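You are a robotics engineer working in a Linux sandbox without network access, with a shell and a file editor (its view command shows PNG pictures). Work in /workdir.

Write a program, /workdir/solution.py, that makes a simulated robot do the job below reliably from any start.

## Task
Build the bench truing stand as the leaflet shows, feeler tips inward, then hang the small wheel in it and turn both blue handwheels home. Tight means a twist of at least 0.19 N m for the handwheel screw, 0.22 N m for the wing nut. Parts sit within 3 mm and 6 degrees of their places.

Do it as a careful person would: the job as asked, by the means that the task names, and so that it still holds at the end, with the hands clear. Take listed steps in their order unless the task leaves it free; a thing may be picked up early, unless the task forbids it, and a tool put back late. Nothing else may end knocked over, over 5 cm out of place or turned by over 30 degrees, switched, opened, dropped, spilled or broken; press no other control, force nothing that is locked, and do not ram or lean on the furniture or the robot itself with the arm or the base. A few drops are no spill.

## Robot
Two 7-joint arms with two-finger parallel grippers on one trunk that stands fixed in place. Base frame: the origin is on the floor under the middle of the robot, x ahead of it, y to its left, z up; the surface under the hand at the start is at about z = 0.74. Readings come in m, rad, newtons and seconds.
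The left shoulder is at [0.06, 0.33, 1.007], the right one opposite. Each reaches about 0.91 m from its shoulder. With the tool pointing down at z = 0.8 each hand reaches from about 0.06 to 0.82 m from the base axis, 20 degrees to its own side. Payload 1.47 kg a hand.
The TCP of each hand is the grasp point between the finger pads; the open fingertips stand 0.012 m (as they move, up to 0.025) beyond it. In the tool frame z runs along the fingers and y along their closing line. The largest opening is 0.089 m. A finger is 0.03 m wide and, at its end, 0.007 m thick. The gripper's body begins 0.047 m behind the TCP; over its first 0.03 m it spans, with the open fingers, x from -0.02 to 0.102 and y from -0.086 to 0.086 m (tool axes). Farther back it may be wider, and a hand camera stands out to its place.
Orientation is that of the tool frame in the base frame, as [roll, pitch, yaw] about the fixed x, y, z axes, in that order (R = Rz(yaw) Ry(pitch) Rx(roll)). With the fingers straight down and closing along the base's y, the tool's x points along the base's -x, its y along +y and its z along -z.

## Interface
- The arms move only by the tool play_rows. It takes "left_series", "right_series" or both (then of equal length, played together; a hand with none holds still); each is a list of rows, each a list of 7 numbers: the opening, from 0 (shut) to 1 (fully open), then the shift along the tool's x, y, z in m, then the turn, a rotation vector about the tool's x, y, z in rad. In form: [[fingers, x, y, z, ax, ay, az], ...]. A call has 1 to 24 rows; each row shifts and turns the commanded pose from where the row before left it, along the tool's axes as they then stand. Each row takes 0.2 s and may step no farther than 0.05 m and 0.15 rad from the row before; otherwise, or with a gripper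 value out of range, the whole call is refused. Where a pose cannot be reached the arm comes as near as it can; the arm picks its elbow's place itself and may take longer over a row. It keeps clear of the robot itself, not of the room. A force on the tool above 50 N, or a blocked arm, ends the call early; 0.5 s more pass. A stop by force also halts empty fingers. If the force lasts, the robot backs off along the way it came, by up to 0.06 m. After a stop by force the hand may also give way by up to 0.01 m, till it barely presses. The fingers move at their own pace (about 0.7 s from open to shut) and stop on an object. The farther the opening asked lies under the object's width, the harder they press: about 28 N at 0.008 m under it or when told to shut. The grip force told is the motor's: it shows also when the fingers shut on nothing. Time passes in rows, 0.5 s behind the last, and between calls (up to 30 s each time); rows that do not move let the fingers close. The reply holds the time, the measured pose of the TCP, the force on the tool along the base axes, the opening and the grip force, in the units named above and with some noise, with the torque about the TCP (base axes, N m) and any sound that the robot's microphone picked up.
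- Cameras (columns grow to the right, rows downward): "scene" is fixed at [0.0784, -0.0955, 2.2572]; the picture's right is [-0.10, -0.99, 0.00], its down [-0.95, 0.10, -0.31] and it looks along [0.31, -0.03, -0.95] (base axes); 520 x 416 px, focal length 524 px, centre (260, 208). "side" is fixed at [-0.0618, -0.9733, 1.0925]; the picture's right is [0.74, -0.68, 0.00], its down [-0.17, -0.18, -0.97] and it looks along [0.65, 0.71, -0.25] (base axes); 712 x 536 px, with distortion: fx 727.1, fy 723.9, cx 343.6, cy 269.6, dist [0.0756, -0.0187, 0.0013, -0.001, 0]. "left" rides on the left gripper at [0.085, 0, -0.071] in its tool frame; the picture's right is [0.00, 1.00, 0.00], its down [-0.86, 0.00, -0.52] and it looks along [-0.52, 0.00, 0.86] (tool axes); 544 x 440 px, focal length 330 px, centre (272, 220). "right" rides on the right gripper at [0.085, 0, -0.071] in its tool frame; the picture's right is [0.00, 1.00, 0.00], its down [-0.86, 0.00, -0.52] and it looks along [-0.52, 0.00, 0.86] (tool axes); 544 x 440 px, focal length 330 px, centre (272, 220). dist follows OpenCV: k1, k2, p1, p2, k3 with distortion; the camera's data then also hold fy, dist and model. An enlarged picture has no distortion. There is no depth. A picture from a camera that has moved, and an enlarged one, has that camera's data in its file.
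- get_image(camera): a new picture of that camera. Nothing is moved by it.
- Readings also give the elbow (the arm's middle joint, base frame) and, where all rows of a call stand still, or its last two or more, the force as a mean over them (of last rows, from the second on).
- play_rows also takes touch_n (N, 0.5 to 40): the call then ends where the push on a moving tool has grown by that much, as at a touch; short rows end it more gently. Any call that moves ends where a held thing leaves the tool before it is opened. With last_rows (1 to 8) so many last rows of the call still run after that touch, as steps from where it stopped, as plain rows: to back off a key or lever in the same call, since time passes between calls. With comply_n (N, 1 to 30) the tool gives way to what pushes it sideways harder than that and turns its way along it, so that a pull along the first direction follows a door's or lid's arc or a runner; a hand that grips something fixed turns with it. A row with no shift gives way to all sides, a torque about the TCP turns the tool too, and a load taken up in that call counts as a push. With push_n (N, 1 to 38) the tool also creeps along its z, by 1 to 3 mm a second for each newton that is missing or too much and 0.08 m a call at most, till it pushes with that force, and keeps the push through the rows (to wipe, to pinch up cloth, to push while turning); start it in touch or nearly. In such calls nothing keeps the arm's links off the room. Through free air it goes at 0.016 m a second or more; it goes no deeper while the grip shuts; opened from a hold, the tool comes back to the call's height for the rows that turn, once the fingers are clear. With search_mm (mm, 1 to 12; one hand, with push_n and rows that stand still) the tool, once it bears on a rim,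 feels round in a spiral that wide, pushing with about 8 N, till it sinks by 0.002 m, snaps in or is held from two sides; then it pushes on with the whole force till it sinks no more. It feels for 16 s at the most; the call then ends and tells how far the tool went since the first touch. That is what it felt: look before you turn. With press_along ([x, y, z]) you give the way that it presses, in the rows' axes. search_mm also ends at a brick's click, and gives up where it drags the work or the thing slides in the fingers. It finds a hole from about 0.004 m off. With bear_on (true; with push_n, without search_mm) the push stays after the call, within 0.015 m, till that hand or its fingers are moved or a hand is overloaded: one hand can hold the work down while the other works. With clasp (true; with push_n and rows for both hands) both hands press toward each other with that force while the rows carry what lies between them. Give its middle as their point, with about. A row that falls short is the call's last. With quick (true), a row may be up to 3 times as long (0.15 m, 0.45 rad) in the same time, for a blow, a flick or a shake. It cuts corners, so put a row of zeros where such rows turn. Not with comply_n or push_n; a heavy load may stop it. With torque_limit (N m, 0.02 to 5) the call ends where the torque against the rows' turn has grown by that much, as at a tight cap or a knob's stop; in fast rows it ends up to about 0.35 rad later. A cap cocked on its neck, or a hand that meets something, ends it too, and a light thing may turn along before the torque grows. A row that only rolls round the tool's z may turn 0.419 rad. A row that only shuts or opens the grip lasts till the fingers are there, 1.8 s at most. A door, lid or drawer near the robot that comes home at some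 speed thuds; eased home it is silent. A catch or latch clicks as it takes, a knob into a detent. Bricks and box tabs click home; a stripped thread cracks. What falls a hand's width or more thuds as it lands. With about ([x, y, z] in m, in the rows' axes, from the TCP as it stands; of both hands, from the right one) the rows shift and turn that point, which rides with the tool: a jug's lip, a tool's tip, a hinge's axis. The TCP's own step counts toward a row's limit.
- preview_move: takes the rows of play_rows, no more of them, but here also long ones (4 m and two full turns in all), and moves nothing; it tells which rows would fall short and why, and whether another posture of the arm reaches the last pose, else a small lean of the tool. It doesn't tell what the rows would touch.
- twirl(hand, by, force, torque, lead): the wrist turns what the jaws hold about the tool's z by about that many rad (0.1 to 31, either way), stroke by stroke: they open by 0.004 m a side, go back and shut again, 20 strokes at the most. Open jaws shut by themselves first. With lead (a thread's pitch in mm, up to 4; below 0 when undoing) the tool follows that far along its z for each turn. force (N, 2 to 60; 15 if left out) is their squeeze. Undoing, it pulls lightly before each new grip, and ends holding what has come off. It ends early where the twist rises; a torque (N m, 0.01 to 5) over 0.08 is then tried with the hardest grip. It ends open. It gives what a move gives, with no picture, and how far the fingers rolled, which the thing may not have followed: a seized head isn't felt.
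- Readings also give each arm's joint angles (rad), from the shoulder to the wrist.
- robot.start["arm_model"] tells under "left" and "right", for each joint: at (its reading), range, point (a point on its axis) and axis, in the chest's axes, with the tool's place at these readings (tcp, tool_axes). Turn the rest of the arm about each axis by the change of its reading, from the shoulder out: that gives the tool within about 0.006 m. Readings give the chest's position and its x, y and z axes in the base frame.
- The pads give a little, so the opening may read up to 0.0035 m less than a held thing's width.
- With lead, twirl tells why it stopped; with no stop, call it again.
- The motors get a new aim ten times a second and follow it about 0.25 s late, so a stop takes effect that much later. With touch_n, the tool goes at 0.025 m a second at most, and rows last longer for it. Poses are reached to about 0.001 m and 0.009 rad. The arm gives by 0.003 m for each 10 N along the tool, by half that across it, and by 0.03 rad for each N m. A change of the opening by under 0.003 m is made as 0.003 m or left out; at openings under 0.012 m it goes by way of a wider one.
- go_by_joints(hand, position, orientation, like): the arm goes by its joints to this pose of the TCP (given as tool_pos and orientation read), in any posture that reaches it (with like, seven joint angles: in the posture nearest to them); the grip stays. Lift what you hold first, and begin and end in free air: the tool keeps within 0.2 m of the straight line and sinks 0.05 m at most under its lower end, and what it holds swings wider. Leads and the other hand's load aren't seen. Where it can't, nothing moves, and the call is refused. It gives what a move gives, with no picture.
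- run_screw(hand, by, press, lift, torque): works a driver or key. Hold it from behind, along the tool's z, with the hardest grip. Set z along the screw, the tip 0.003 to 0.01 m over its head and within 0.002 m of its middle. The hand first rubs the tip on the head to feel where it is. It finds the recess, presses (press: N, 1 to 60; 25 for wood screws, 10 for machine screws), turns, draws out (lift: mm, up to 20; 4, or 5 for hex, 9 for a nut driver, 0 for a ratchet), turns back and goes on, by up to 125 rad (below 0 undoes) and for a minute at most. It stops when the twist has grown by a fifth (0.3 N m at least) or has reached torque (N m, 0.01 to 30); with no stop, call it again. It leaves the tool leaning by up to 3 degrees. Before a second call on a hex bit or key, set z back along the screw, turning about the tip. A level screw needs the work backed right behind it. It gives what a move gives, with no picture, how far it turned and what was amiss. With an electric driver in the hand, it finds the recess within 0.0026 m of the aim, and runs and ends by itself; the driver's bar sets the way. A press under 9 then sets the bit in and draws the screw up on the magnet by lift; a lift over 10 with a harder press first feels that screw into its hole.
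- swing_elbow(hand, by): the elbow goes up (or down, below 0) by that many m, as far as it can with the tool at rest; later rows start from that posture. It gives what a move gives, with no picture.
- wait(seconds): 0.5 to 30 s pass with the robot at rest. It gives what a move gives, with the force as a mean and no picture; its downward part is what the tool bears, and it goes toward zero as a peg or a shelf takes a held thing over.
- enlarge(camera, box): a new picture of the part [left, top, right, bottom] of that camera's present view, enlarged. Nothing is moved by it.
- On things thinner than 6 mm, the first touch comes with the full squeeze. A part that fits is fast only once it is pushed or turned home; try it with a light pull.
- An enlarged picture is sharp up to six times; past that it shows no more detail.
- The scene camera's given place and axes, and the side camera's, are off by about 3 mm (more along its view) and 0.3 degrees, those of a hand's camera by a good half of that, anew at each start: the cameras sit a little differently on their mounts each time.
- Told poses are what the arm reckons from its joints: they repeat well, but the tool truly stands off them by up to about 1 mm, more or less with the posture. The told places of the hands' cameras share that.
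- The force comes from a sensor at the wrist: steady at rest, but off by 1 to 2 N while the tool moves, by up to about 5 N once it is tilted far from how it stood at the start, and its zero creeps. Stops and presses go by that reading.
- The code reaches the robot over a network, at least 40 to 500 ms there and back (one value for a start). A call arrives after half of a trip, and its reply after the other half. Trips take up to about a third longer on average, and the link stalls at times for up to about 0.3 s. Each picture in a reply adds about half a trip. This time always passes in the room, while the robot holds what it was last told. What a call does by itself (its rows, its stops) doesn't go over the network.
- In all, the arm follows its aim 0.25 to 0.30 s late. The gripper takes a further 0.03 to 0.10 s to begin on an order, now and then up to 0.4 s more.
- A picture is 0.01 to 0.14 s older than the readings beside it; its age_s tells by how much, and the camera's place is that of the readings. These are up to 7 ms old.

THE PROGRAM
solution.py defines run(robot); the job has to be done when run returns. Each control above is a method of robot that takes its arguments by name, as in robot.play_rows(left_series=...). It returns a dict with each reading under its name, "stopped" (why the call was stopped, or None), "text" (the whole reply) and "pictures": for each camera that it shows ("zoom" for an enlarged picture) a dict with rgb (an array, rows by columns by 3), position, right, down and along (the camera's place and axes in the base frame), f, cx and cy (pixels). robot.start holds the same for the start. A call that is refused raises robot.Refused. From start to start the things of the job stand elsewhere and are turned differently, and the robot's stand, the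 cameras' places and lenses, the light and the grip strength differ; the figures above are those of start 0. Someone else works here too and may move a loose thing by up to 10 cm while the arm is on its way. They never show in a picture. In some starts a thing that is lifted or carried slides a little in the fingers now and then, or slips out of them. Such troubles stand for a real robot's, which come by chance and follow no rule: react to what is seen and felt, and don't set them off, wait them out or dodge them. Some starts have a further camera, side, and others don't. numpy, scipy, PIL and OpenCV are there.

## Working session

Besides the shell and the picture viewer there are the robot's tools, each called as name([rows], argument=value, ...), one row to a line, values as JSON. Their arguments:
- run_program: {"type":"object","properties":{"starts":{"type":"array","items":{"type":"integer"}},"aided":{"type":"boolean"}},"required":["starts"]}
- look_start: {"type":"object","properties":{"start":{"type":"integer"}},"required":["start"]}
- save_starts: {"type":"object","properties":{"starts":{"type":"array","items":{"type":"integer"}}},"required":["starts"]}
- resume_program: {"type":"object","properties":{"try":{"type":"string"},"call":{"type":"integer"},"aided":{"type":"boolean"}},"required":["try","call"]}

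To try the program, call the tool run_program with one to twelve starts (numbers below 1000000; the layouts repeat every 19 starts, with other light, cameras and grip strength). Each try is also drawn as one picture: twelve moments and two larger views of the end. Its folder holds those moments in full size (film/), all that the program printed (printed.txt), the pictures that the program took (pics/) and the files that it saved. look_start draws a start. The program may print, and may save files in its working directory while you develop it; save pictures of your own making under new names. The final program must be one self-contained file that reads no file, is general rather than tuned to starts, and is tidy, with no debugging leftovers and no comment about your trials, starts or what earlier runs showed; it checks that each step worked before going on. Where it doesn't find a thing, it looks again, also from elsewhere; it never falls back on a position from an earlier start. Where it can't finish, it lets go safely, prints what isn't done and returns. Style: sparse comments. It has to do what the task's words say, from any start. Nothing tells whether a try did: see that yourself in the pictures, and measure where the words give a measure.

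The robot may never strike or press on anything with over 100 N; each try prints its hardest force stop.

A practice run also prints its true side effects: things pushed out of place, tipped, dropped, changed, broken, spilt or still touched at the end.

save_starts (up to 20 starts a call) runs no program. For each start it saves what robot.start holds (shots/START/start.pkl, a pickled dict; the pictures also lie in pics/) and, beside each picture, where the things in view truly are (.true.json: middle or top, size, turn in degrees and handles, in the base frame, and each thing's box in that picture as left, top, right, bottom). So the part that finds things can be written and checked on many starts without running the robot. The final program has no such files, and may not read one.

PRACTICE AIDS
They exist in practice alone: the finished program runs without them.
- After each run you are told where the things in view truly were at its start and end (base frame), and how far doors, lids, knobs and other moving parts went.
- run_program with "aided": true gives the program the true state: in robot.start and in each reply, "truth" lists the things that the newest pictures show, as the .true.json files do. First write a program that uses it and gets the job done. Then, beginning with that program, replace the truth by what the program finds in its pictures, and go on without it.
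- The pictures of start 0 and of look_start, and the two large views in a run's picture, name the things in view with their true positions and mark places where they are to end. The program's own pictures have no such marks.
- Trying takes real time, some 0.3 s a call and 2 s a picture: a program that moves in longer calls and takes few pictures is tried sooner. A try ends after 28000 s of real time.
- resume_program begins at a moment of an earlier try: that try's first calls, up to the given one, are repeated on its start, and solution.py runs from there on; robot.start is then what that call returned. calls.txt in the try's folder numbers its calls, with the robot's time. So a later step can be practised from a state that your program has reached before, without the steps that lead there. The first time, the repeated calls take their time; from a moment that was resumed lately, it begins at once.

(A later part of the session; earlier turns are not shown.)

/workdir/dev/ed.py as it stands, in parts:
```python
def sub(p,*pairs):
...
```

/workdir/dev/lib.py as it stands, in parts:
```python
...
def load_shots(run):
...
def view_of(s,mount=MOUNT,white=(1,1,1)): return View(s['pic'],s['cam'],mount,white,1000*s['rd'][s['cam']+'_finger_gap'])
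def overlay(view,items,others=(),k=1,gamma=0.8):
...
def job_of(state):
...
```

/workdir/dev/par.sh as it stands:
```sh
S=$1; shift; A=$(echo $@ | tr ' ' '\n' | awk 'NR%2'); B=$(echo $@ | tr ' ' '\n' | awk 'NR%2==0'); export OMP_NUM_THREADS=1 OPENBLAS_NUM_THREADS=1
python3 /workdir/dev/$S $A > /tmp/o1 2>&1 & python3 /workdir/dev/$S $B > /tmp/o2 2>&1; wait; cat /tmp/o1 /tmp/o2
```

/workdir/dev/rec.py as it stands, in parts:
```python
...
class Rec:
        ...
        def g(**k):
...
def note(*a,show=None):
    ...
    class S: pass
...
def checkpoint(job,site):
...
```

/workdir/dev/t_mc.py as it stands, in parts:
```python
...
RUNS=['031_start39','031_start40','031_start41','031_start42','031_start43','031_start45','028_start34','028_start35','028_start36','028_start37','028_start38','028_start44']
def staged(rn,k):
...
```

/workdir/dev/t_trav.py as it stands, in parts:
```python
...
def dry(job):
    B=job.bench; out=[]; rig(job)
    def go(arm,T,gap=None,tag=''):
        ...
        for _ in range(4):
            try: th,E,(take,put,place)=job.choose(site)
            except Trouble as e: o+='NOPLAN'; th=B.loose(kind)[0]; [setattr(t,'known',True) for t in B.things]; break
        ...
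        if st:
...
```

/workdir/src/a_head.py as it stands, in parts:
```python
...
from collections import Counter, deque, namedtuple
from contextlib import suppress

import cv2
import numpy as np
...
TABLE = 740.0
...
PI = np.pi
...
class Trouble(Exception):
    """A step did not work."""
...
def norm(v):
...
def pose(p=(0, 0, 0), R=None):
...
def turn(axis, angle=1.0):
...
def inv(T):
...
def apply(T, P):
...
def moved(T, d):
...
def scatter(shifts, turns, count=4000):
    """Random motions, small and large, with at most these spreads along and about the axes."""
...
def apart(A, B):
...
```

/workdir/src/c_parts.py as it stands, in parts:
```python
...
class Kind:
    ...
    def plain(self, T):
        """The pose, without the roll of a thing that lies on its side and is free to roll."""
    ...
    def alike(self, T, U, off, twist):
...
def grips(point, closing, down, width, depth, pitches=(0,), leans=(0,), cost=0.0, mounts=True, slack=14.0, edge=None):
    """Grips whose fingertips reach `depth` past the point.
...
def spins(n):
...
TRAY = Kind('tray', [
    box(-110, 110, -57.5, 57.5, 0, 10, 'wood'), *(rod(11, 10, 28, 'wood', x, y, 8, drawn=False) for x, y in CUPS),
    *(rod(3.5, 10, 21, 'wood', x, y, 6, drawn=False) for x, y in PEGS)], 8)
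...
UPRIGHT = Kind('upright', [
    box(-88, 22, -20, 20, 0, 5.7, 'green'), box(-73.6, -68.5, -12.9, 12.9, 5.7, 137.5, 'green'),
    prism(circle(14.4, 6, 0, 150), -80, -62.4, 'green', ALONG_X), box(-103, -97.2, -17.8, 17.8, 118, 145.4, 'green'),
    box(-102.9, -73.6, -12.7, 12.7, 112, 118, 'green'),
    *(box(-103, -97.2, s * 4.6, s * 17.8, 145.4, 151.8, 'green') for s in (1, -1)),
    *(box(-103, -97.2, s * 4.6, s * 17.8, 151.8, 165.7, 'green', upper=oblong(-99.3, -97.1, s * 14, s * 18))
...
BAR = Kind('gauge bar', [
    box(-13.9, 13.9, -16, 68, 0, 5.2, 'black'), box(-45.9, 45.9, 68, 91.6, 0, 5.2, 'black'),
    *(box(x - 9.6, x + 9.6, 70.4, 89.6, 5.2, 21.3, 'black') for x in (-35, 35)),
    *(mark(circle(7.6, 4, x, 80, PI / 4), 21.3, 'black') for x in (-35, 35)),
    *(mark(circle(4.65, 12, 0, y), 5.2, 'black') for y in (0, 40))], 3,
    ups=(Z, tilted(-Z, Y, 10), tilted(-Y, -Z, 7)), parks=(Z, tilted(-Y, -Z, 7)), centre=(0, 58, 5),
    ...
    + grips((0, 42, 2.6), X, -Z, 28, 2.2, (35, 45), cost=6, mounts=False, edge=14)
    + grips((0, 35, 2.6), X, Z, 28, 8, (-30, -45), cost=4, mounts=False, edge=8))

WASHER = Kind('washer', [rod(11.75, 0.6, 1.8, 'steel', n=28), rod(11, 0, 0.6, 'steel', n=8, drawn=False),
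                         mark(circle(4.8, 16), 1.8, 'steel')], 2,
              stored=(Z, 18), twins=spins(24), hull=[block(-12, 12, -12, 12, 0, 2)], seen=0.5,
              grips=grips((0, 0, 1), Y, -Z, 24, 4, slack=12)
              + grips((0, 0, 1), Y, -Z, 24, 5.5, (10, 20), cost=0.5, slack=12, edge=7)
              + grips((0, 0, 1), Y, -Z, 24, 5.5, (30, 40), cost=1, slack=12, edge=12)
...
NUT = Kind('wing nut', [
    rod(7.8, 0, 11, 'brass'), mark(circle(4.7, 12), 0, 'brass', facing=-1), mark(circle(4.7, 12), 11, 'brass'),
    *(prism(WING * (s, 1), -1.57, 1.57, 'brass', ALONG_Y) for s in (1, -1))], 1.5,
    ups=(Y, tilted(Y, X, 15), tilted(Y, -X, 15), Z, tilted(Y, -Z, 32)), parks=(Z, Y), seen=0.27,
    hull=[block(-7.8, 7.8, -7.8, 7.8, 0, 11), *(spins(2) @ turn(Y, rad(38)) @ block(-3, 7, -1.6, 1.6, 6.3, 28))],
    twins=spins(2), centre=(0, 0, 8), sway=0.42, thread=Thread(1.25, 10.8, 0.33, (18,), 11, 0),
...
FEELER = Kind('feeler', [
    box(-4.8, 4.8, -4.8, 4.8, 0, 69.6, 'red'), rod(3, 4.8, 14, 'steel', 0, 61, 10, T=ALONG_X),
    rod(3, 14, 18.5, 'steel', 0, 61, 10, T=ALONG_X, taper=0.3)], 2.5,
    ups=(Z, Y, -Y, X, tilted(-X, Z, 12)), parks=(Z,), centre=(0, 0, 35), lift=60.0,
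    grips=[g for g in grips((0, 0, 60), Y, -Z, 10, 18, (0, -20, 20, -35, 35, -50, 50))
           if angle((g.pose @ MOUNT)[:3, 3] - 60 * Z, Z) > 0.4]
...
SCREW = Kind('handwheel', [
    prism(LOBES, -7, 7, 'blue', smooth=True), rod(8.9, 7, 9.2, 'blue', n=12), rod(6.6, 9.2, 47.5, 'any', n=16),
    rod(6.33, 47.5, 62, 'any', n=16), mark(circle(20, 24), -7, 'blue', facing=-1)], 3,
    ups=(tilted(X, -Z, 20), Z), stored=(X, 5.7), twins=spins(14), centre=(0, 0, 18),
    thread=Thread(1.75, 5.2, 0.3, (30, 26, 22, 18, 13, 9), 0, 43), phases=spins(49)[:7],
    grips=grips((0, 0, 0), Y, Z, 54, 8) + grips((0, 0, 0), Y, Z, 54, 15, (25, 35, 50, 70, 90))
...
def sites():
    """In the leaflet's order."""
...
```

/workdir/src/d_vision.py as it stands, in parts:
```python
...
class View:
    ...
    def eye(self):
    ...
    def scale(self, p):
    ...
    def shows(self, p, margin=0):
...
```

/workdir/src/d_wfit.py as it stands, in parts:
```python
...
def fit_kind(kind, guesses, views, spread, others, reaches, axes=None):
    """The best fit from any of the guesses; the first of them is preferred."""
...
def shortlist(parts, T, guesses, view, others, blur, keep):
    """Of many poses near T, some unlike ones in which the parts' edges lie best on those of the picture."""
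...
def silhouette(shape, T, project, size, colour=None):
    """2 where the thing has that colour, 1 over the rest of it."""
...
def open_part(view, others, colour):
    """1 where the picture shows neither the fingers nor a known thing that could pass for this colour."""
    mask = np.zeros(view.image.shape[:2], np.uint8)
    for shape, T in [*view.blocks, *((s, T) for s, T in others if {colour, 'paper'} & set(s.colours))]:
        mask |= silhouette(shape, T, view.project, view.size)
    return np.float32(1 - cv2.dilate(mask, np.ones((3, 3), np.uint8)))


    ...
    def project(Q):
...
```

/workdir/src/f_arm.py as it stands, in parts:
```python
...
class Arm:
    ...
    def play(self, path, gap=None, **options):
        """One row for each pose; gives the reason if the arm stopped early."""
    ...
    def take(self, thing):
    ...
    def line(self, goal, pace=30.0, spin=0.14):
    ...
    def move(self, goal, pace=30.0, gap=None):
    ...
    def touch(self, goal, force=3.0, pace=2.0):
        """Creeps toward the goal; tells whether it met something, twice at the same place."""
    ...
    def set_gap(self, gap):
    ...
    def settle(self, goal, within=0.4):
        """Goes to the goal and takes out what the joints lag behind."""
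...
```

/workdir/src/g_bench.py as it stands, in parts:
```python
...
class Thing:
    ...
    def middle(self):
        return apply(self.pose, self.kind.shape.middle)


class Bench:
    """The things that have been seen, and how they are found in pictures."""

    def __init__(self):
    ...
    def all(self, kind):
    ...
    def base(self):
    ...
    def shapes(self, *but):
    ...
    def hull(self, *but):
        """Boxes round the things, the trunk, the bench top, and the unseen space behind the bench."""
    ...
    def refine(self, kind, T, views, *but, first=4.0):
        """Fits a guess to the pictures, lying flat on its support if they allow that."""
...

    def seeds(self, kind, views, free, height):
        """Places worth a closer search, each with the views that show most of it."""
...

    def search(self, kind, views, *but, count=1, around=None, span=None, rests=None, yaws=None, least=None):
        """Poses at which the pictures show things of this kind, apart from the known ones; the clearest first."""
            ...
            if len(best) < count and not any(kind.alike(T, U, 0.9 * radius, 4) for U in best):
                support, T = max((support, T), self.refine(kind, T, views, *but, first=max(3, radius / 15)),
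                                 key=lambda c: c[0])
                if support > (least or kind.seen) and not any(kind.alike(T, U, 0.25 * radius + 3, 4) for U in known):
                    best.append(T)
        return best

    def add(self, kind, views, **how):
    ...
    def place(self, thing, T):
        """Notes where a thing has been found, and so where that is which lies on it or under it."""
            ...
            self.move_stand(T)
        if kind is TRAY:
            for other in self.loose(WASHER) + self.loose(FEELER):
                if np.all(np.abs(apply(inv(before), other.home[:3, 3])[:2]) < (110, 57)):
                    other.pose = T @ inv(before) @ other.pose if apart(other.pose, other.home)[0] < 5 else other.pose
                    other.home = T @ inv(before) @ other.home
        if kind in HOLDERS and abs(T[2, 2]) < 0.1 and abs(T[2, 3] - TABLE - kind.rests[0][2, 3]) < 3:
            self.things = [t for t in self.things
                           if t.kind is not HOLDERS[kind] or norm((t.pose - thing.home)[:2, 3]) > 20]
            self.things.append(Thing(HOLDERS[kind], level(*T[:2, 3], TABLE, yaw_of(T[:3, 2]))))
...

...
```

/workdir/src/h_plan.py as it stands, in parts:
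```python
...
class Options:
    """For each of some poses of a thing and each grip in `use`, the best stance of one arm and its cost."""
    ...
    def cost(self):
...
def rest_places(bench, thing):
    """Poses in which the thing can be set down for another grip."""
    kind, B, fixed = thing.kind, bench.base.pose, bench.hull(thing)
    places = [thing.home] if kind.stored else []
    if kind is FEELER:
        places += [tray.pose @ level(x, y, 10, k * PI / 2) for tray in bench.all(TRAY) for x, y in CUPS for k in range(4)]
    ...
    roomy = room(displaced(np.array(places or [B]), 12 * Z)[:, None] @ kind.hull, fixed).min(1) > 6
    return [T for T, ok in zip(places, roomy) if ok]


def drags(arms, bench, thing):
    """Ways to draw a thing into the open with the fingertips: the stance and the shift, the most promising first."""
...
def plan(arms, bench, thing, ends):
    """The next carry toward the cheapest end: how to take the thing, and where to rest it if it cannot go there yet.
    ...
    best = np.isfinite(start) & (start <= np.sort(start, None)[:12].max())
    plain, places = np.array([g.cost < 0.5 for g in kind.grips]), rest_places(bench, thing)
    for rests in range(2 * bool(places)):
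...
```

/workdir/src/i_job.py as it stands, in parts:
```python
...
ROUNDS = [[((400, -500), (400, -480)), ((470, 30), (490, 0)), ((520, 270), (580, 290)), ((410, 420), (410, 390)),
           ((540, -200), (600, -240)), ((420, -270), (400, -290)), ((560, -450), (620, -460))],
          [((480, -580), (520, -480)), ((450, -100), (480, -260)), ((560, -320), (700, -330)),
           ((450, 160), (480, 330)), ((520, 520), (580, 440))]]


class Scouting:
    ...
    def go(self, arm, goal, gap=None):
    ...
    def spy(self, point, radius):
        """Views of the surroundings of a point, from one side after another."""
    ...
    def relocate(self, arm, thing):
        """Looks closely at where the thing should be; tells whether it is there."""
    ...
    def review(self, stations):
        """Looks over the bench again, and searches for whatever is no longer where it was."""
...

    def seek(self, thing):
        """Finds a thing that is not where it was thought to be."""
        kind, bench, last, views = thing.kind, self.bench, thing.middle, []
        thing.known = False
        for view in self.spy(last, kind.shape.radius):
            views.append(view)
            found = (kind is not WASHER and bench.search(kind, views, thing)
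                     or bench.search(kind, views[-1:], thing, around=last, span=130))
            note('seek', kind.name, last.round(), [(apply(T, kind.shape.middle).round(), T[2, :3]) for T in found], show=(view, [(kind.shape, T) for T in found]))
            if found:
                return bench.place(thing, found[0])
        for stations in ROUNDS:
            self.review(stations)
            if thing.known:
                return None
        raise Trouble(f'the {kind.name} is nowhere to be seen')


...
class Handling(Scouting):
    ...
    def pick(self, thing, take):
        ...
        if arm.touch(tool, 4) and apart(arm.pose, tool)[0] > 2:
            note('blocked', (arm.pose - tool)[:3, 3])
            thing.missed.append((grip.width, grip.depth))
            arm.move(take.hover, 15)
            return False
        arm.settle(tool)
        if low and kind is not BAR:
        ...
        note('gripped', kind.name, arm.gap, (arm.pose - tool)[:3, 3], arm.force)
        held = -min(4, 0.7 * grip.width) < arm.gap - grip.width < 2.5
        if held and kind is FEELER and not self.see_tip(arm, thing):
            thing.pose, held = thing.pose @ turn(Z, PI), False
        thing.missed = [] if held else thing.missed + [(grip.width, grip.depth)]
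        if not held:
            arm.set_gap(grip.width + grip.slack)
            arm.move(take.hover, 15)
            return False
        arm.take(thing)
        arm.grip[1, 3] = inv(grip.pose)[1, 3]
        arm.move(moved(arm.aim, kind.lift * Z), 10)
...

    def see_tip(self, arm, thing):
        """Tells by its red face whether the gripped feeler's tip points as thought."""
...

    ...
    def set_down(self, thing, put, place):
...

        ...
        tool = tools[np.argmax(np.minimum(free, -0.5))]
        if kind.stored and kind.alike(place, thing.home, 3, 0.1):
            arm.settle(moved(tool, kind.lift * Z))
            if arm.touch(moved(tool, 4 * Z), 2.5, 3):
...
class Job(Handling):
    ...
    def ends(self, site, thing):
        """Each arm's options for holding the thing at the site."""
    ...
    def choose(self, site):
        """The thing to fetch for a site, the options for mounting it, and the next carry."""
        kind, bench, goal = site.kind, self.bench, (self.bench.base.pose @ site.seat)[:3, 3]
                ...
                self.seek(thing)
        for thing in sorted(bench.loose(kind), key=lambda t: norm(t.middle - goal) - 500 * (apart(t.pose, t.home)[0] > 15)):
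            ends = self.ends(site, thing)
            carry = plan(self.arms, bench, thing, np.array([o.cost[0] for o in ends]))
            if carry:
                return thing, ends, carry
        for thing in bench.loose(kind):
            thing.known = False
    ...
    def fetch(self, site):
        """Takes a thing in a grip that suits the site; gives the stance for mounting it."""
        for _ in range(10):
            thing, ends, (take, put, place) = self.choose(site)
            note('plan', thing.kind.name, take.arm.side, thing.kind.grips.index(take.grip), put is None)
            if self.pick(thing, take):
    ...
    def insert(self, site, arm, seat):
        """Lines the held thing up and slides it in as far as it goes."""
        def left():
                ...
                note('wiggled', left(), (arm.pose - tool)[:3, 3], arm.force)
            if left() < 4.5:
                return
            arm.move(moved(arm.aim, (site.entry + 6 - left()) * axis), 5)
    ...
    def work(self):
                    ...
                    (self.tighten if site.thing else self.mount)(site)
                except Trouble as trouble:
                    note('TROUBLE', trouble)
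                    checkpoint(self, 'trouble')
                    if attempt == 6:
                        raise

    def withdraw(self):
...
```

View /tmp/m.png

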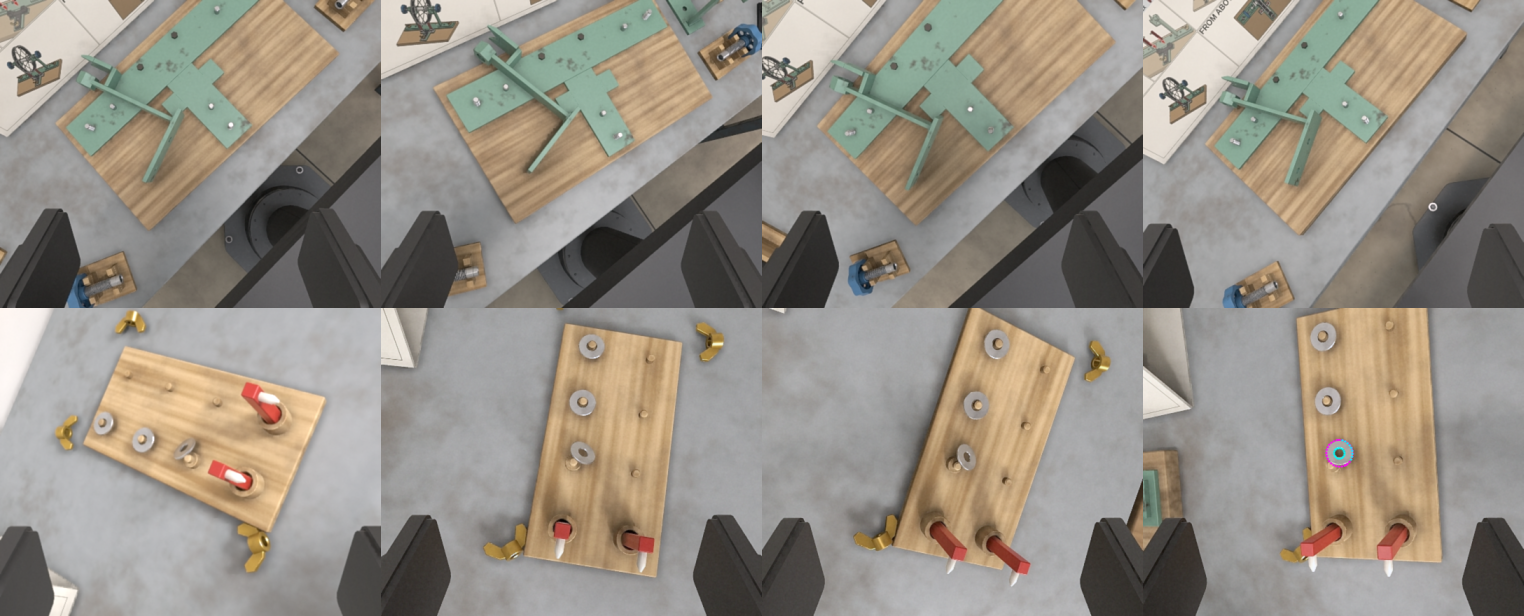

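```bash
cd /workdir; cat src/c_hand.py | sed -n 1,32p; grep -n "def scatter" -A8 src/a_head.py; grep -n "class Shape" -A28 src/b_shape.py; cat dev/ed.py; grep -n "def job_of" -A8 dev/lib.py
```

```text
# ---------------------------------------------------------------- the hand

WIDEST = 88.8
MOUNT = frame((85, 0, -71), (-0.518, 0, 0.8553), Y)
FINGER = Shape([box(-14.6, 14.6, 0, 2.24, -46, -3.5, 'black'),
                box(-14.6, 14.6, 0, 2.24, -3.5, -1.6, 'black', upper=oblong(-12.7, 12.7, 0, 2.24)),
                box(-15.26, 15.26, 2.24, 8.47, -47, -2.3, 'black', upper=oblong(-15.26, 15.26, 2.24, 6.88)),
                box(-15.26, 15.26, 2.24, 6.88, -2.3, 0, 'black', upper=oblong(-13, 13, 2.24, 6.88)),
                box(-7.1, 7.1, 2.24, 14.15, -47, -11.4, 'black'),
                box(-17, 17, -1, 30, -80, -46, 'black', drawn=False)], 2.0)
FINGER_ROOM = Shape([box(-17, 17, -1, 9.5, -50, 1, 'black'), box(-9, 9, 0, 16, -50, -9, 'black'),
                     box(-18, 18, -1, 50, -85, -46, 'black')], 50)


def tip(gap):
    """How far the fingertips stand beyond the TCP."""
    return np.sqrt(55 ** 2 - (gap / 2 - 8.935) ** 2) - 30.04


def fingers(gap, shape=FINGER):
    return [(shape, turn(Z, a) @ shift(0, gap / 2, tip(gap))) for a in (0, PI)]


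def hand_hull(gap):
    """Boxes round the hand; the first four are the fingers, the others carry a margin."""
    t, a, knuckle = tip(gap), gap / 2, 54 + 0.45 * gap - 0.0009 * gap ** 2
    pair = [block(-15.3, 15.3, a, a + 7.5, t - 47, t), block(-7, 7, a, a + 14, t - 47, t - 11)]
    return np.array([*pair, *(turn(Z, PI) @ pair),
                     block(-16, 16, -a - 25, a + 25, -60, t - 47), block(-12, 12, -knuckle, knuckle, -90, t - 55),
                     block(-27, 27, -52, 52, -120, -45), block(-38, 38, -48, 48, -180, -100),
                     block(-57, 0, -18, 18, -118, -78), block(-41, 41, -41, 41, -292, -180),
                     MOUNT @ block(-15, 15, -15, 15, -27, 3), block(30, 88, -8, 8, -127, -84)])
103:def scatter(shifts, turns, count=4000):
104-    """Random motions, small and large, with at most these spreads along and about the axes."""
105-    T, size = np.tile(np.eye(4), (count, 1, 1)), dice.uniform(0, 1, (2, count, 1))
106-    T[:, :3, :3] = Rotation.from_rotvec(size[0] * dice.normal(0, turns, (count, 3))).as_matrix()
107-    T[:, :3, 3] = size[1] * dice.normal(0, shifts, (count, 3))
108-    return T
109-
110-
111-def apart(A, B):
103:class Shape:
104-    """A thing made of convex pieces, with points along its edges."""
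105-
106-    def __init__(self, pieces, step=4.0):
107-        self.solids = [p for p in pieces if p.planes is not None]
108-        self.planes = np.vstack([p.planes for p in self.solids])
109-        self.starts = np.cumsum([0] + [len(p.planes) for p in self.solids[:-1]])
110-        self.corners = np.vstack([p.corners for p in self.solids])
111-        self.middle = (self.corners.min(0) + self.corners.max(0)) / 2
112-        self.radius = np.linalg.norm(self.corners - self.middle, axis=1).max()
113-        self.colour = pieces[0].colour
114-        main = np.vstack([p.corners for p in self.solids if p.colour == self.colour])
115-        self.core = (main.min(0) + main.max(0)) / 2
116-        edges = np.vstack([p.edges for p in pieces])
117-        colours = np.concatenate([[p.colour] * len(p.edges) for p in pieces])
118-        length = np.linalg.norm(edges[:, 3:6] - edges[:, :3], axis=1)
119-        count = np.maximum(1, np.round(length / step)).astype(int)
120-        self.index = np.repeat(np.arange(len(edges)), count)
121-        self.share = np.concatenate([(np.arange(k) + 0.5) / k for k in count])
122-        e = edges[self.index]
123-        P, n1, n2 = e[:, :3] + self.share[:, None] * (e[:, 3:6] - e[:, :3]), e[:, 6:9], e[:, 9:12]
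124-        sharp = np.sum(n1 * n2, 1) < 0.5
125-        beyond = self.depth(P + 0.4 * (n1 + n2)) < 0
126-        seam = (self.depth(P + 0.4 * n1 - 0.15 * n2) < 0) | (self.depth(P + 0.4 * n2 - 0.15 * n1) < 0)
127-        keep = ~(sharp & seam & ~beyond) & (self.depth(P) > -0.3)
128-        self.index, self.share, e = self.index[keep], self.share[keep], e[keep]
129-        self.points, self.n1, self.n2, self.smooth = P[keep], n1[keep], n2[keep], e[:, 12] > 0
130-        self.tangents = (e[:, 3:6] - e[:, :3]) / length[self.index, None]
131-        self.weights = np.minimum(1.0, (length / count)[self.index] / step)
def sub(p,*pairs):
    p='/workdir/src/'+p if '/' not in p else p
    s=open(p).read()
    for a,b in pairs:
        assert s.count(a)==1,(p,a,s.count(a))
        s=s.replace(a,b)
    open(p,'w').write(s)
31:def job_of(state):
32-    if 'load_state' not in globals(): exec(open('/workdir/dev/rec.py').read(),globals())
33-    class R:
34-        class Refused(Exception): pass
35-        def preview_move(s,**k): return dict(text='ok')
36-    st=pickle.load(open(glob.glob('/workdir/runs/'+state)[0],'rb'))
37-    return load_state(R(),st)
```

```bash
cd /workdir; sed -n 1,22p src/a_head.py; cat > /tmp/e1.py <<'EOF'
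import sys; sys.path.insert(0,'/workdir/dev')
from ed import sub
sub('d_wfit.py',('''    mask = np.zeros(view.image.shape[:2], np.uint8)
    for shape, T in [*view.blocks, *((s, T) for s, T in others if {colour, 'paper'} & set(s.colours))]:
        mask |= silhouette(shape, T, view.project, view.size)
''','''    mask = np.bitwise_or(*(silhouette(shape, T, view.project, view.size) for shape, T in view.blocks))
    for shape, T in others:
        for shade in {colour, 'paper'} & set(shape.colours):
            mask |= silhouette(shape, T, view.project, view.size, shade) // 2
'''))
sub('g_bench.py',('''    def seeds(self, kind''','''    def propped(self, kind, T, views, *but):
        """Fits a guess to the pictures as a thing that leans on something."""
        shape, middle, others = kind.shape, apply(T, kind.shape.middle), self.shapes(*but)
        view, stray, tilt = max(views, key=lambda v: v.shows(middle) * v.scale(middle)), shape.radius / 15 + 3, 9 / shape.radius
        loose = pose(middle) @ scatter((stray, stray, 0), (tilt + 0.1, tilt + 0.1, 0.15)) @ pose(-middle) @ T
        loose[:, 2, 3] = apply(T, shape.corners)[:, 2].min() - (loose[:, 2, :3] @ shape.corners.T).min(1)
        guesses = shortlist([(shape, np.eye(4))], T, loose, view, others, np.clip(shape.radius / 50, 0.7, 2), 5)
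        return fit_kind(kind, [T, *guesses], views, (3, 3, 0.7, 0.1, 0.1, 0.1), others, (3, 2, 1.3, 0.9, 0.7))[::-1]

    def seeds(self, kind'''),
('''                support, T = max((support, T), self.refine(kind, T, views, *but, first=max(3, radius / 15)),
                                 key=lambda c: c[0])
''','''                support, T = max((support, T), self.refine(kind, T, views, *but, first=max(3, radius / 15)),
                                 key=lambda c: c[0])
                if but and kind.grips and support < kind.seen + 0.25:
                    leaning = self.propped(kind, T, views, *but)
                    support, T = leaning if leaning[0] > max(support + 0.1, kind.seen + 0.05) else (support, T)
'''),
('''        if kind is TRAY:
            for other in self.loose(WASHER) + self.loose(FEELER):
                if np.all(np.abs(apply(inv(before), other.home[:3, 3])[:2]) < (110, 57)):
                    other.pose = T @ inv(before) @ other.pose if apart(other.pose, other.home)[0] < 5 else other.pose
                    other.home = T @ inv(before) @ other.home
''','''        if kind is TRAY:
            T = min(T @ spins(2), key=lambda U: apart(U, before)[1])
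            for other in self.loose(WASHER) + self.loose(FEELER):
                if np.all(np.abs(apply(inv(before), other.home[:3, 3])[:2]) < (110, 57)):
                    if other.at_home:
                        other.pose, other.known = T @ inv(before) @ other.pose, True
                    other.home = T @ inv(before) @ other.home
'''),
('''        return apply(self.pose, self.kind.shape.middle)
''','''        return apply(self.pose, self.kind.shape.middle)

    @property
    def at_home(self):
        return norm(self.middle - apply(self.home, self.kind.shape.middle)) < 7
'''))
sub('i_job.py',
('''           ((450, 160), (480, 330)), ((520, 520), (580, 440))]]
''','''           ((450, 160), (480, 330)), ((520, 520), (580, 440))]]
PATCHES = [np.array((x, y, TABLE)) for x in (340, 500, 640) for y in range(-540, 541, 180)]
'''),
('''    def seek(self, thing):
        """Finds a thing that is not where it was thought to be."""
        kind, bench, last, views = thing.kind, self.bench, thing.middle, []
        thing.known = False
        for view in self.spy(last, kind.shape.radius):
            views.append(view)
            found = (kind is not WASHER and bench.search(kind, views, thing)
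                     or bench.search(kind, views[-1:], thing, around=last, span=130))
            note('seek', kind.name, last.round(), [(apply(T, kind.shape.middle).round(), T[2, :3]) for T in found], show=(view, [(kind.shape, T) for T in found]))
            if found:
                return bench.place(thing, found[0])
        for stations in ROUNDS:
            self.review(stations)
            if thing.known:
                return None
        raise Trouble(f'the {kind.name} is nowhere to be seen')
''','''    def search_near(self, thing, point, sides):
        kind, bench, views = thing.kind, self.bench, []
        for view in itertools.islice(self.spy(point, kind.shape.radius), sides):
            views.append(view)
            found = (kind is not WASHER and bench.search(kind, views, thing)
                     or bench.search(kind, views[-1:], thing, around=point, span=130))
            note('seek', kind.name, point.round(), [(apply(T, kind.shape.middle).round(), T[2, :3]) for T in found], show=(view, [(kind.shape, T) for T in found]))
            if found:
                return bench.place(thing, found[0])

    def seek(self, thing):
        """Finds a thing that is not where it was thought to be, looking farther and farther afield."""
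        last = thing.middle
        steps = [partial(self.search_near, thing, last, 4), *(partial(self.review, stations) for stations in ROUNDS)]
        if thing.at_home:
            steps.insert(0, steps.pop(1))
        if thing.kind.shape.radius < 45:
            steps += [partial(self.search_near, thing, p, 1) for p in sorted(PATCHES, key=lambda p: norm(p - last))]
        for step in steps:
            step()
            if thing.known:
                return
        raise Trouble(f'the {thing.kind.name} is nowhere to be seen')
'''),
('''            note('blocked', (arm.pose - tool)[:3, 3])
            thing.missed.append((grip.width, grip.depth))
            arm.move(take.hover, 15)
            return False
''','''            note('blocked', (arm.pose - tool)[:3, 3])
            return self.miss(thing, take)
'''),
('''        held = -min(4, 0.7 * grip.width) < arm.gap - grip.width < 2.5
        if held and kind is FEELER and not self.see_tip(arm, thing):
            thing.pose, held = thing.pose @ turn(Z, PI), False
        thing.missed = [] if held else thing.missed + [(grip.width, grip.depth)]
        if not held:
            arm.set_gap(grip.width + grip.slack)
            arm.move(take.hover, 15)
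            return False
        arm.take(thing)
''','''        if not -min(4, 0.7 * grip.width) < arm.gap - grip.width < 2.5:
            return self.miss(thing, take)
        if kind is FEELER and thing.pose[2, 2] > 0.9 and not self.see_tip(arm, thing):
            thing.pose = thing.pose @ turn(Z, PI)
            return self.miss(thing, take)
        thing.missed = []
        arm.take(thing)
'''),
('''    def see_tip(self''','''    def miss(self, thing, take):
        """Backs off from a thing that is not as the fingers sought it."""
        arm, grip = take.arm, take.grip
        thing.missed.append((grip.width, grip.depth))
        if thing.kind is FEELER and thing.pose[2, 2] > 0.9 and len(thing.missed) % 2 == 0:
            thing.pose = thing.pose @ turn(Z, PI / 2)
        arm.set_gap(grip.width + grip.slack)
        arm.move(take.hover, 15)
        return False

    def drag(self, thing):
        """Draws a thing that cannot be gripped where it lies into the open; False if there is no way to."""
        for stance, way in drags(self.arms, self.bench, thing):
            arm, before = stance.arm, thing.middle
            try:
                self.go(arm, stance.hover, 0)
            except Trouble:
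                continue
            thing.known = self.relocate(arm, thing)
            if thing.known and norm(thing.middle - before) < 8:
                tool = moved(stance.tool, thing.middle - before)
                arm.move(moved(tool, 10 * stance.back), 12)
                arm.settle(moved(tool, 5 * Z))
                arm.touch(moved(tool, -6 * Z), 2.5, 1.5)
                note('drag', way, (arm.pose - tool)[:3, 3])
                arm.play(arm.line(moved(arm.aim, way), 3), push_n=3, press_along=(-Z @ arm.aim[:3, :3]).tolist())
                arm.move(moved(stance.hover, way), 12)
                thing.pose, thing.missed = moved(thing.pose, way), []
                thing.known = self.relocate(arm, thing)
            return True
        return False

    def see_tip(self'''),
('''        if kind.stored and kind.alike(place, thing.home, 3, 0.1):
''','''        if place[2, 3] < TABLE + 15 if kind is FEELER else kind.stored and kind.alike(place, thing.home, 3, 0.1):
'''),
('''        """The thing to fetch for a site, the options for mounting it, and the next carry."""''',
'''        """The thing to fetch for a site, the options for mounting it, and the next carry; None to look again."""'''),
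('''key=lambda t: norm(t.middle - goal) - 500 * (apart(t.pose, t.home)[0] > 15)):
''','''key=lambda t: norm(t.middle - goal) + 500 * t.at_home):
'''),
('''            if carry:
                return thing, ends, carry
''','''            if (not carry or len(thing.missed) > 2) and (kind is NUT or not thing.at_home) and self.drag(thing):
                return None
            if carry:
                return thing, ends, *carry
'''),
('''        for _ in range(10):
            thing, ends, (take, put, place) = self.choose(site)
''','''        for thing, ends, take, put, place in filter(None, (self.choose(site) for _ in range(10))):
'''),
('''            if left() < 4.5:
''','''            if left() < max(4.5, 0.4 * site.entry * site.axis[2]):
'''),
('''                except Trouble as trouble:
                    note('TROUBLE', trouble)
                    checkpoint(self, 'trouble')
                    if attempt == 6:
                        raise
''','''                except (Trouble, ValueError) as trouble:
                    note('TROUBLE', trouble if isinstance(trouble, Trouble) else traceback.format_exc())
                    checkpoint(self, 'trouble')
                    if attempt == 10:
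                        raise Trouble(trouble)
'''))
sub('a_head.py',('from contextlib import suppress\n','from contextlib import suppress\nfrom functools import partial\n'))
sub('/workdir/dev/t_trav.py',("th,E,(take,put,place)=job.choose(site)","th,E,take,put,place=job.choose(site)"))
EOF
python3 /tmp/e1.py
cat > dev/t_seek2.py <<'EOF'
from lib import *
ims=[]
for st,kind,ns,last in (('031_start41/state_trouble_107*',UPRIGHT,(67,69,71,73,110,112,114,116),(361,52,843)),('031_start42/state_trouble_132*',WASHER,(136,143,145,147),(506,-266,788))):
    job=job_of(st); S={s['n']:s for s in load_shots(st.split('/')[0])}; b=job.bench
    th=[t for t in b.loose(kind) if not t.known][0]
    for n in ns:
        s=S[n]; arm=job.arms[s['cam']=='right']; v=view_of(s,arm.mount,arm.white); t0=time.time()
        f=kind is not WASHER and b.search(kind,[v],th) or b.search(kind,[v],th,around=np.array(last,float),span=130)
        print(n,[(apply(T,kind.shape.middle).round(),T[2,:3].round(2),'%.2f'%fit_kind(kind,[T],[v],(.1,.1,.1,.001,.001,.001),b.shapes(th),(.7,))[1]) for T in f],'%.1fs'%(time.time()-t0))
        im=overlay(v,[(kind.shape,T) for T in f])
        if kind is WASHER: u=v.project(np.array((514,-270,752.))).astype(int); im=cv2.resize(im[u[1]-55:u[1]+55,u[0]-68:u[0]+68],(544,440))
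        ims.append(cv2.resize(im,(380,308)))
cv2.imwrite('/tmp/m.png',np.vstack([np.hstack(ims[i:i+4]) for i in range(0,12,4)]))
EOF
cd dev; python3 t_seek2.py
```

```text
"""Builds the bench truing stand, hangs the wheel in it and turns the handwheels home.

Lengths are in mm and poses are 4x4 matrices in the base frame; only the robot's own calls use metres.
"""
import itertools
from collections import Counter, deque, namedtuple
from contextlib import suppress

import cv2
import numpy as np
from scipy import fft
from scipy.sparse.csgraph import dijkstra
from scipy.spatial.transform import Rotation

TABLE = 740.0
X, Y, Z = np.eye(3)
PI = np.pi
rad = np.radians
dice = np.random.default_rng(1)


class Trouble(Exception):
67 [(array([470.,  88., 780.]), array([ 0.,  1., -0.]), '0.58')] 2.0s
69 [(array([470.,  88., 780.]), array([ 0.,  1., -0.]), '0.62')] 1.8s
71 [(array([470.,  87., 780.]), array([ 0.,  1., -0.]), '0.59')] 2.2s
73 [(array([470.,  88., 780.]), array([ 0.,  1., -0.]), '0.64')] 1.4s
110 [(array([471.,  88., 780.]), array([ 0.,  1., -0.]), '0.64')] 1.5s
112 [(array([470.,  88., 780.]), array([ 0.,  1., -0.]), '0.59')] 2.1s
114 [(array([471.,  88., 780.]), array([ 0.,  1., -0.]), '0.61')] 1.4s
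116 [(array([471.,  87., 780.]), array([ 0.,  1., -0.]), '0.60')] 2.0s
136 [] 0.9s
143 [(array([ 515., -273.,  757.]), array([-0.58,  0.16,  0.8 ]), '0.70')] 0.5s
145 [(array([ 515., -273.,  757.]), array([-0.42,  0.43,  0.8 ]), '0.69')] 0.5s
147 [(array([ 514., -271.,  751.]), array([0.01, 0.1 , 0.99]), '0.53')] 0.5s
```

```bash
cd /workdir; grep -n "def choose" -A24 src/i_job.py | cut -c1-130; cat > dev/t_dbg.py <<'EOF'
from t_mc import *
for name,kind in (('gau',BAR),('hand',SCREW)):
    bad=pickle.load(open('/tmp/bad_%s.pkl'%name,'rb')); seen=0
    for rn,k,T in bad[:5]:
        job=staged(rn,k); site=job.sites[k]; B=job.bench; goal=(B.base.pose@site.seat)[:3,3]; th=min(B.loose(kind),key=lambda t:norm(t.middle-goal)); th.pose=T
        fixed=B.hull(th); lift=kind.lift*Z
        takes=np.array([Options(a,kind,[kind.plain(T)],fixed,lift).cost[0] for a in job.arms])
        pl=rest_places(B,th); E=np.array([e.cost[0] for e in job.ends(site,th)])
        print(name,rn[-2:],T[2,:3].round(2),'takes',[np.flatnonzero(np.isfinite(t)).tolist() for t in takes],'ends',[np.flatnonzero(np.isfinite(t)).tolist() for t in E],len(pl))
        ups={}
        for a in job.arms:
            c=Options(a,kind,pl,fixed,lift,True,kind.sway).cost
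            for P,row in zip(pl,c): ups.setdefault((a.side[0],tuple(P[2,:3].round(1))),set()).update(np.flatnonzero(np.isfinite(row)).tolist())
        if not seen: print({k:sorted(v) for k,v in ups.items()}); seen=1
print([(i,g.pose[:3,2].round(2).tolist(),g.pose[:3,0].round(2).tolist(),g.pose[:3,3].round(1).tolist()) for i,g in enumerate(BAR.grips) if i>=24])
print([(i,g.pose[:3,2].round(2).tolist(),g.pose[:3,0].round(2).tolist(),g.pose[:3,3].round(1).tolist()) for i,g in enumerate(SCREW.grips)])
EOF
cd dev; python3 t_dbg.py 2>&1 | sed 's/np.float64//g'
```

```text
344:    def choose(self, site):
345-        """The thing to fetch for a site, the options for mounting it, and the next carry; None to look again."""
346-        kind, bench, goal = site.kind, self.bench, (self.bench.base.pose @ site.seat)[:3, 3]
347-        if not bench.loose(kind):
348-            bench.things.append(Thing(kind, pose(goal)))
349-            bench.things[-1].known = False
350-        for thing in bench.loose(kind):
351-            if not thing.known:
352-                self.seek(thing)
353-        for thing in sorted(bench.loose(kind), key=lambda t: norm(t.middle - goal) + 500 * t.at_home):
354-            ends = self.ends(site, thing)
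355-            carry = plan(self.arms, bench, thing, np.array([o.cost[0] for o in ends]))
356-            if (not carry or len(thing.missed) > 2) and (kind is NUT or not thing.at_home) and self.drag(thing):
357-                return None
358-            if carry:
359-                return thing, ends, *carry
360-        for thing in bench.loose(kind):
361-            thing.known = False
362-        raise Trouble(f'no hand can bring the {kind.name} to its place')
363-
364-    def fetch(self, site):
365-        """Takes a thing in a grip that suits the site; gives the stance for mounting it."""
366-        for thing, ends, take, put, place in filter(None, (self.choose(site) for _ in range(10))):
367-            note('plan', thing.kind.name, take.arm.side, thing.kind.grips.index(take.grip), put is None)
368-            if self.pick(thing, take):
gau 39 [ 0.   -0.99 -0.12] takes [[28, 29, 30, 31], [29, 30, 31]] ends [[0, 1, 2, 3, 9, 13, 19, 23], [0, 1, 2, 3, 9, 13, 19, 23]] 158
{('l', ((-0.0), (0.0), (1.0))): [0, 1, 2, 3, 4, 5, 6, 7, 8, 9, 10, 11, 12, 13, 14, 15, 16, 17, 18, 19, 20, 21, 22, 23, 24, 25, 26, 27], ('l', ((-0.0), (-1.0), (-0.1))): [24, 25, 26, 27, 28, 29, 30, 31], ('r', ((-0.0), (0.0), (1.0))): [0, 1, 2, 3, 4, 5, 6, 7, 8, 9, 10, 11, 12, 13, 14, 15, 16, 17, 18, 19, 20, 21, 22, 23, 24, 25, 26, 27], ('r', ((-0.0), (-1.0), (-0.1))): [24, 25, 26, 27, 28, 29, 30, 31]}
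gau 40 [ 0.    0.17 -0.98] takes [[29, 31], []] ends [[0, 1, 2, 3, 9, 13, 19, 23], [0, 1, 2, 3, 9, 13, 19, 23]] 158
gau 45 [ 0.    0.17 -0.98] takes [[], []] ends [[0, 1, 2, 3, 9, 13, 19, 23], [0, 1, 2, 3, 9, 13, 19, 23]] 158
gau 34 [ 0.    0.17 -0.98] takes [[], [28, 29, 31]] ends [[0, 1, 2, 3, 9, 13, 19, 23], [0, 1, 2, 3, 9, 13, 19, 23]] 158
gau 37 [ 0.    0.17 -0.98] takes [[28, 29, 31], [28]] ends [[0, 1, 2, 3, 9, 13, 19, 23], [0, 1, 2, 3, 9, 13, 19, 23]] 158
Traceback (most recent call last):
  File "/workdir/dev/t_dbg.py", line 5, in <module>
    job=staged(rn,k); site=job.sites[k]; B=job.bench; goal=(B.base.pose@site.seat)[:3,3]; th=min(B.loose(kind),key=lambda t:norm(t.middle-goal)); th.pose=T
  File "/workdir/dev/t_mc.py", line 8, in staged
    th.seat=site.seat@(shift(0,0,-11)@turn(Z,rng.uniform(0,PI)) if site.kind is NUT else shift(0,0,-5) if site.kind is WASHER else np.eye(4)); th.pose=B.base.pose@th.seat
                                             ^^^
NameError: name 'rng' is not defined. Did you mean: 'rn'?
```

```bash
cd /workdir; python3 - <<'EOF'
import sys; sys.path.insert(0,'/workdir/dev')
from ed import sub
sub('h_plan.py',("plain, places = np.array([g.cost < 0.5 for g in kind.grips]), rest_places(bench, thing)","plain, places = np.array([g.cost < 0.5 or kind is not NUT for g in kind.grips]), rest_places(bench, thing)"))
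sub('/workdir/dev/t_dbg.py',("from t_mc import *","import t_mc; from t_mc import *; t_mc.rng=np.random.default_rng(1)"),("(('gau',BAR),('hand',SCREW))","(('hand',SCREW),)"))
EOF
cd dev; python3 t_dbg.py 2>&1 | sed 's/np.float64//g' | cut -c1-900; timeout 400 bash par.sh t_mc.py gau:24 hand:16 | cut -c1-150
```

```text
hand 41 [0. 0. 1.] takes [[12, 13, 14, 15], [12, 13, 14, 15]] ends [[0, 1, 2, 3, 4, 5, 6, 7, 8, 9, 10], [6, 8, 10]] 0
Traceback (most recent call last):
  File "/workdir/dev/t_dbg.py", line 12, in <module>
    c=Options(a,kind,pl,fixed,lift,True,kind.sway).cost
      ~~~~~~~^^^^^^^^^^^^^^^^^^^^^^^^^^^^^^^^^^^^^
  File "/workdir/src/h_plan.py", line 57, in __init__
    placed = (np.array(poses)[:, None] @ twins)[:, :, None, None] @ held
              ~~~~~~~~~~~~~~~~~~~~~~~~~^~~~~~~
ValueError: matmul: Input operand 1 has a mismatch in its core dimension 0, with gufunc signature (n?,k),(k,m?)->(n?,m?) (size 4 is different from 1)
    35 2 rest 1 [ 320. -452.  745.] onbase [ 497. -145.    4.] base60 choc60
    36 2 rest 1 [ 326. -407.  745.] onbase [ 506. -139.    4.] tray42 wing42
    44 2 rest 1 [529. -76. 765.] onbase [-155.  -72.   25.] base2 wing53
gau fail {0: '0+0d/7', 1: '3+3d/10', 2: '0+1d/7'} 91s
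    41 12 rest 1 [532. 273. 774.] onbase [-299.   91.   34.] leaf43 base60
    42 12 rest 1 [340. 231. 795.] onbase [-119.  -80.   55.] base2 gaug45
    35 12 rest 1 [297. 299. 774.] onbase [-252. -108.   35.] base28 crad36
    36 13 rest 1 [ 517. -181.  774.] onbase [282.  54.  34.] tray31 leaf48
    38 12 rest 1 [389. 172. 774.] onbase [-304. -141.   34.] base60 choc60
    44 12 rest 1 [ 261. -160.  774.] onbase [-286.  177.   35.] crad30 base60
    39 13 rest 1 [ 423. -212.  774.] onbase [256.  60.  35.] base34 tray41
    41 12 rest 1 [383.  87. 795.] onbase [-106.  -48.   55.] base2 gaug36
    42 12 rest 1 [342. 249. 795.] onbase [-138.  -78.   55.] base2 crad51
hand fail {0: '0+2d/7', 1: '9+0d/9'} 8s
```

```bash
cd /workdir; python3 - <<'EOF'
import sys; sys.path.insert(0,'/workdir/dev')
from ed import sub
sub('h_plan.py',("    places = [thing.home] if kind.stored else []\n","    places = []\n"),
("    return [T for T, ok in zip(places, roomy) if ok]","    return [thing.home] * bool(kind.stored) + [T for T, ok in zip(places, roomy) if ok]"))
sub('c_parts.py',("grips((0, 35, 2.6), X, Z, 28, 8, (-30, -45), cost=4, mounts=False, edge=8))","grips((0, 35, 2.6), X, Z, 28, 8, (-15, -30, -45), cost=4, mounts=False, edge=8))"))
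EOF
cd dev; timeout 500 bash par.sh t_mc.py gau:24 hand:24 wheel:12 | cut -c1-150
```

```text
    35 2 rest 1 [ 311. -466.  745.] onbase [ 511. -156.    4.] base60 choc60
    36 2 rest 1 [ 301. -357.  745.] onbase [ 456. -163.    4.] crad41 base60
gau fail {0: '0+0d/7', 1: '2+2d/10', 2: '0+1d/7'} 93s
    34 11 rest 0 [566. 339. 795.] onbase [-286.    6.   55.] choc9 base12
wheel fail {0: '1+1d/12'} 5s
    41 12 rest 1 [532. 273. 774.] onbase [-299.   91.   34.] leaf43 base60
    44 12 rest 1 [283. -93. 774.] onbase [-216.  168.   35.] base36 crad42
    39 13 rest 1 [ 423. -212.  774.] onbase [256.  60.  35.] base34 tray41
    41 12 rest 1 [364. 147. 795.] onbase [-165.  -70.   55.] base2 crad47
    44 12 rest 1 [ 450. -187.  774.] onbase [-278.  -14.   35.] crad26 tray32
hand fail {0: '0+2d/10', 1: '5+0d/14'} 12s
```

```bash
cd /workdir; tail -12 dev/t_trav.py | cut -c1-220; cd dev; timeout 570 bash par.sh t_trav.py 031_start39 031_start40 031_start41 031_start42 028_start35 028_start36 | cut -c1-260
```

```text
        if rn.startswith('00'):
            job=job_of('028_start38/state_0_*'); job.bench.things=[Thing(KINDS[n],T) for n,T in pickle.load(open('/workdir/dev/stock/%s.pkl'%rn,'rb'))]; job.bench.find_back([view_of(s) for s in load_shots(rn)[:7]])
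        elif '/' in rn: job=job_of(rn+'*')
        else:
            job=job_of(rn+'/state_0_*')
            if rn.startswith('025'): th,back=pickle.load(open('/workdir/dev/stock2/%s.pkl'%rn,'rb')); job.bench.things=[Thing(KINDS[n],T) for n,T in th]; job.bench.back=back
        yield rn,job
if __name__=='__main__':
  for rn,job in jobs(sys.argv[1:]):
    ST.clear(); out=dry(job); S=[s for s in ST if s['free']]
    inner=[np.concatenate(s['free']) for s in S]; dips=sorted((f.min()-min(f[0],f[-1],20),f.min()) for f in inner)[:2]
    print(rn[9:],' '.join(out),'| n %d hops %d t %.0f cpu %.0f max %.1f'%(len(S),sum(s['hops'] for s in S),sum(s['t'] for s in S),sum(s['cpu'] for s in S),max(s['cpu'] for s in S)),np.array(dips).round().tolist(),flush=T
39 up:L1 up:R4 ga:R9 wa:R3 wa:R0 wa:R0 wi:R19L0 wi:R3L0 wi:R17L0 fe:R0R4 fe:R0L4 wh:L3 ha:L6s1 ha:L10s2 | n 63 hops 135 t 244 cpu 13 max 0.5 [[-6.0, 13.0], [-4.0, 16.0]]
41 up:L5 up:R4 ga:R0 wa:R2 wa:R0 wa:R0 wi:R30L3R0 wi:R29L0 wi:R29L0 fe:R4 fe:R0L4 wh:L3 ha:L6s1 ha:R6s1 | n 63 hops 143 t 250 cpu 14 max 0.5 [[-2.0, 17.0], [-1.0, 18.0]]
35 up:L3 up:R4 ga:R0 wa:R4 wa:R2 wa:R1 wi:R64L29R0 wi:R29L0 wi:R50R3L0 fe:R4 fe:R5 wh:L3 ha:L8s1 ha:R6s1 | n 63 hops 140 t 258 cpu 14 max 0.4 [[-1.0, 6.0], [-1.0, 19.0]]
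40 up:L3 up:R4 ga:R1 wa:L4 wa:R2 wa:R0 wi:R3L0 wi:L3L0 wi:R3L0 fe:R4 fe:R0L4 wh:L3 ha:L6s1 ha:L10s1 | n 61 hops 131 t 236 cpu 12 max 0.6 [[-1.0, 9.0], [-1.0, 19.0]]
42 up:L3 up:R4 ga:R1 wa:L6 wa:L4 wa:R1 wi:L41R3L0 wi:R2R3L0 wi:R28L0 fe:L5 fe:R0L4 wh:L3 ha:L8s1 ha:L10s2 | n 69 hops 159 t 287 cpu 15 max 0.5 [[-1.0, 10.0], [-0.0, 6.0]]
36 up:L1 up:R4 ga:R0 wa:L6 wa:R2 wa:R0 wi:R20R3L0 wi:R3L0 wi:R17R0 fe:L5 fe:R0L4 wh:L3 ha:L8s1 ha:L10s2 | n 65 hops 136 t 245 cpu 14 max 0.5 [[-1.0, 19.0], [-1.0, 0.0]]
```

```bash
cd /workdir/dev; cat > t_dbg.py <<'EOF'
import t_mc; from t_mc import *; t_mc.rng=np.random.default_rng(1)
for rn in RUNS[:9]:
  for k in 9,10:
    job=staged(rn,k); site=job.sites[k]; B=job.bench; o=[]
    for th in B.loose(FEELER):
        fixed=B.hull(th); takes=np.array([Options(a,FEELER,[th.pose],fixed,FEELER.lift*Z).cost[0] for a in job.arms]); E=np.array([e.cost[0] for e in job.ends(site,th)])
        a,g=np.unravel_index((takes+E).argmin(),E.shape); c=plan(job.arms,B,th,E)
        o.append('%s%d take %.1f end %.1f (min %.1f %.1f) %s'%('LR'[a],g,takes[a,g],E[a,g],takes.min(),E.min(),'direct' if c[1] is None else 'cup' if c[2][2,3]<755 else 'base'))
    print(rn[-2:],k,' | '.join(o))
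EOF
python3 t_dbg.py
```

```text
39 9 R4 take 6.3 end 2.4 (min 0.1 2.4) base | R4 take 6.3 end 2.4 (min 0.1 2.4) base
39 10 R4 take 6.3 end 5.5 (min 0.1 2.2) base
40 9 R4 take 3.6 end 2.2 (min 0.0 2.2) direct | R4 take 3.3 end 2.2 (min 0.0 2.2) direct
40 10 R4 take 3.6 end 4.8 (min 0.0 2.2) base
41 9 R4 take 3.9 end 2.2 (min 0.0 2.2) direct | R4 take 4.6 end 2.2 (min 0.0 2.2) direct
41 10 R4 take 3.9 end 5.0 (min 0.0 2.2) base
42 9 R4 take 5.3 end 2.2 (min 0.0 2.2) direct | L5 take 0.1 end 3.1 (min 0.0 2.2) direct
42 10 R4 take 5.3 end 5.2 (min 0.0 2.2) base
43 9 R4 take 4.2 end 2.2 (min 0.0 2.2) direct | R4 take 5.1 end 2.2 (min 0.0 2.2) direct
43 10 R4 take 4.2 end 4.7 (min 0.0 2.2) base
45 9 R4 take 4.3 end 2.2 (min 0.0 2.2) direct | R4 take 5.0 end 2.2 (min 0.0 2.2) direct
45 10 R4 take 4.3 end 4.6 (min 0.0 2.2) base
34 9 R4 take 2.8 end 2.2 (min 0.0 2.2) direct | R4 take 3.0 end 2.2 (min 0.0 2.2) direct
34 10 R4 take 2.8 end 4.3 (min 0.0 2.2) direct
35 9 R4 take 1.7 end 2.2 (min 0.0 2.2) direct | R4 take 3.1 end 2.2 (min 0.0 2.2) direct
35 10 R5 take 2.3 end 3.1 (min 0.0 2.2) direct
36 9 R4 take 5.1 end 2.2 (min 0.0 2.2) direct | L5 take 0.1 end 3.1 (min 0.0 2.2) direct
36 10 R4 take 5.1 end 4.9 (min 0.0 2.2) base
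```

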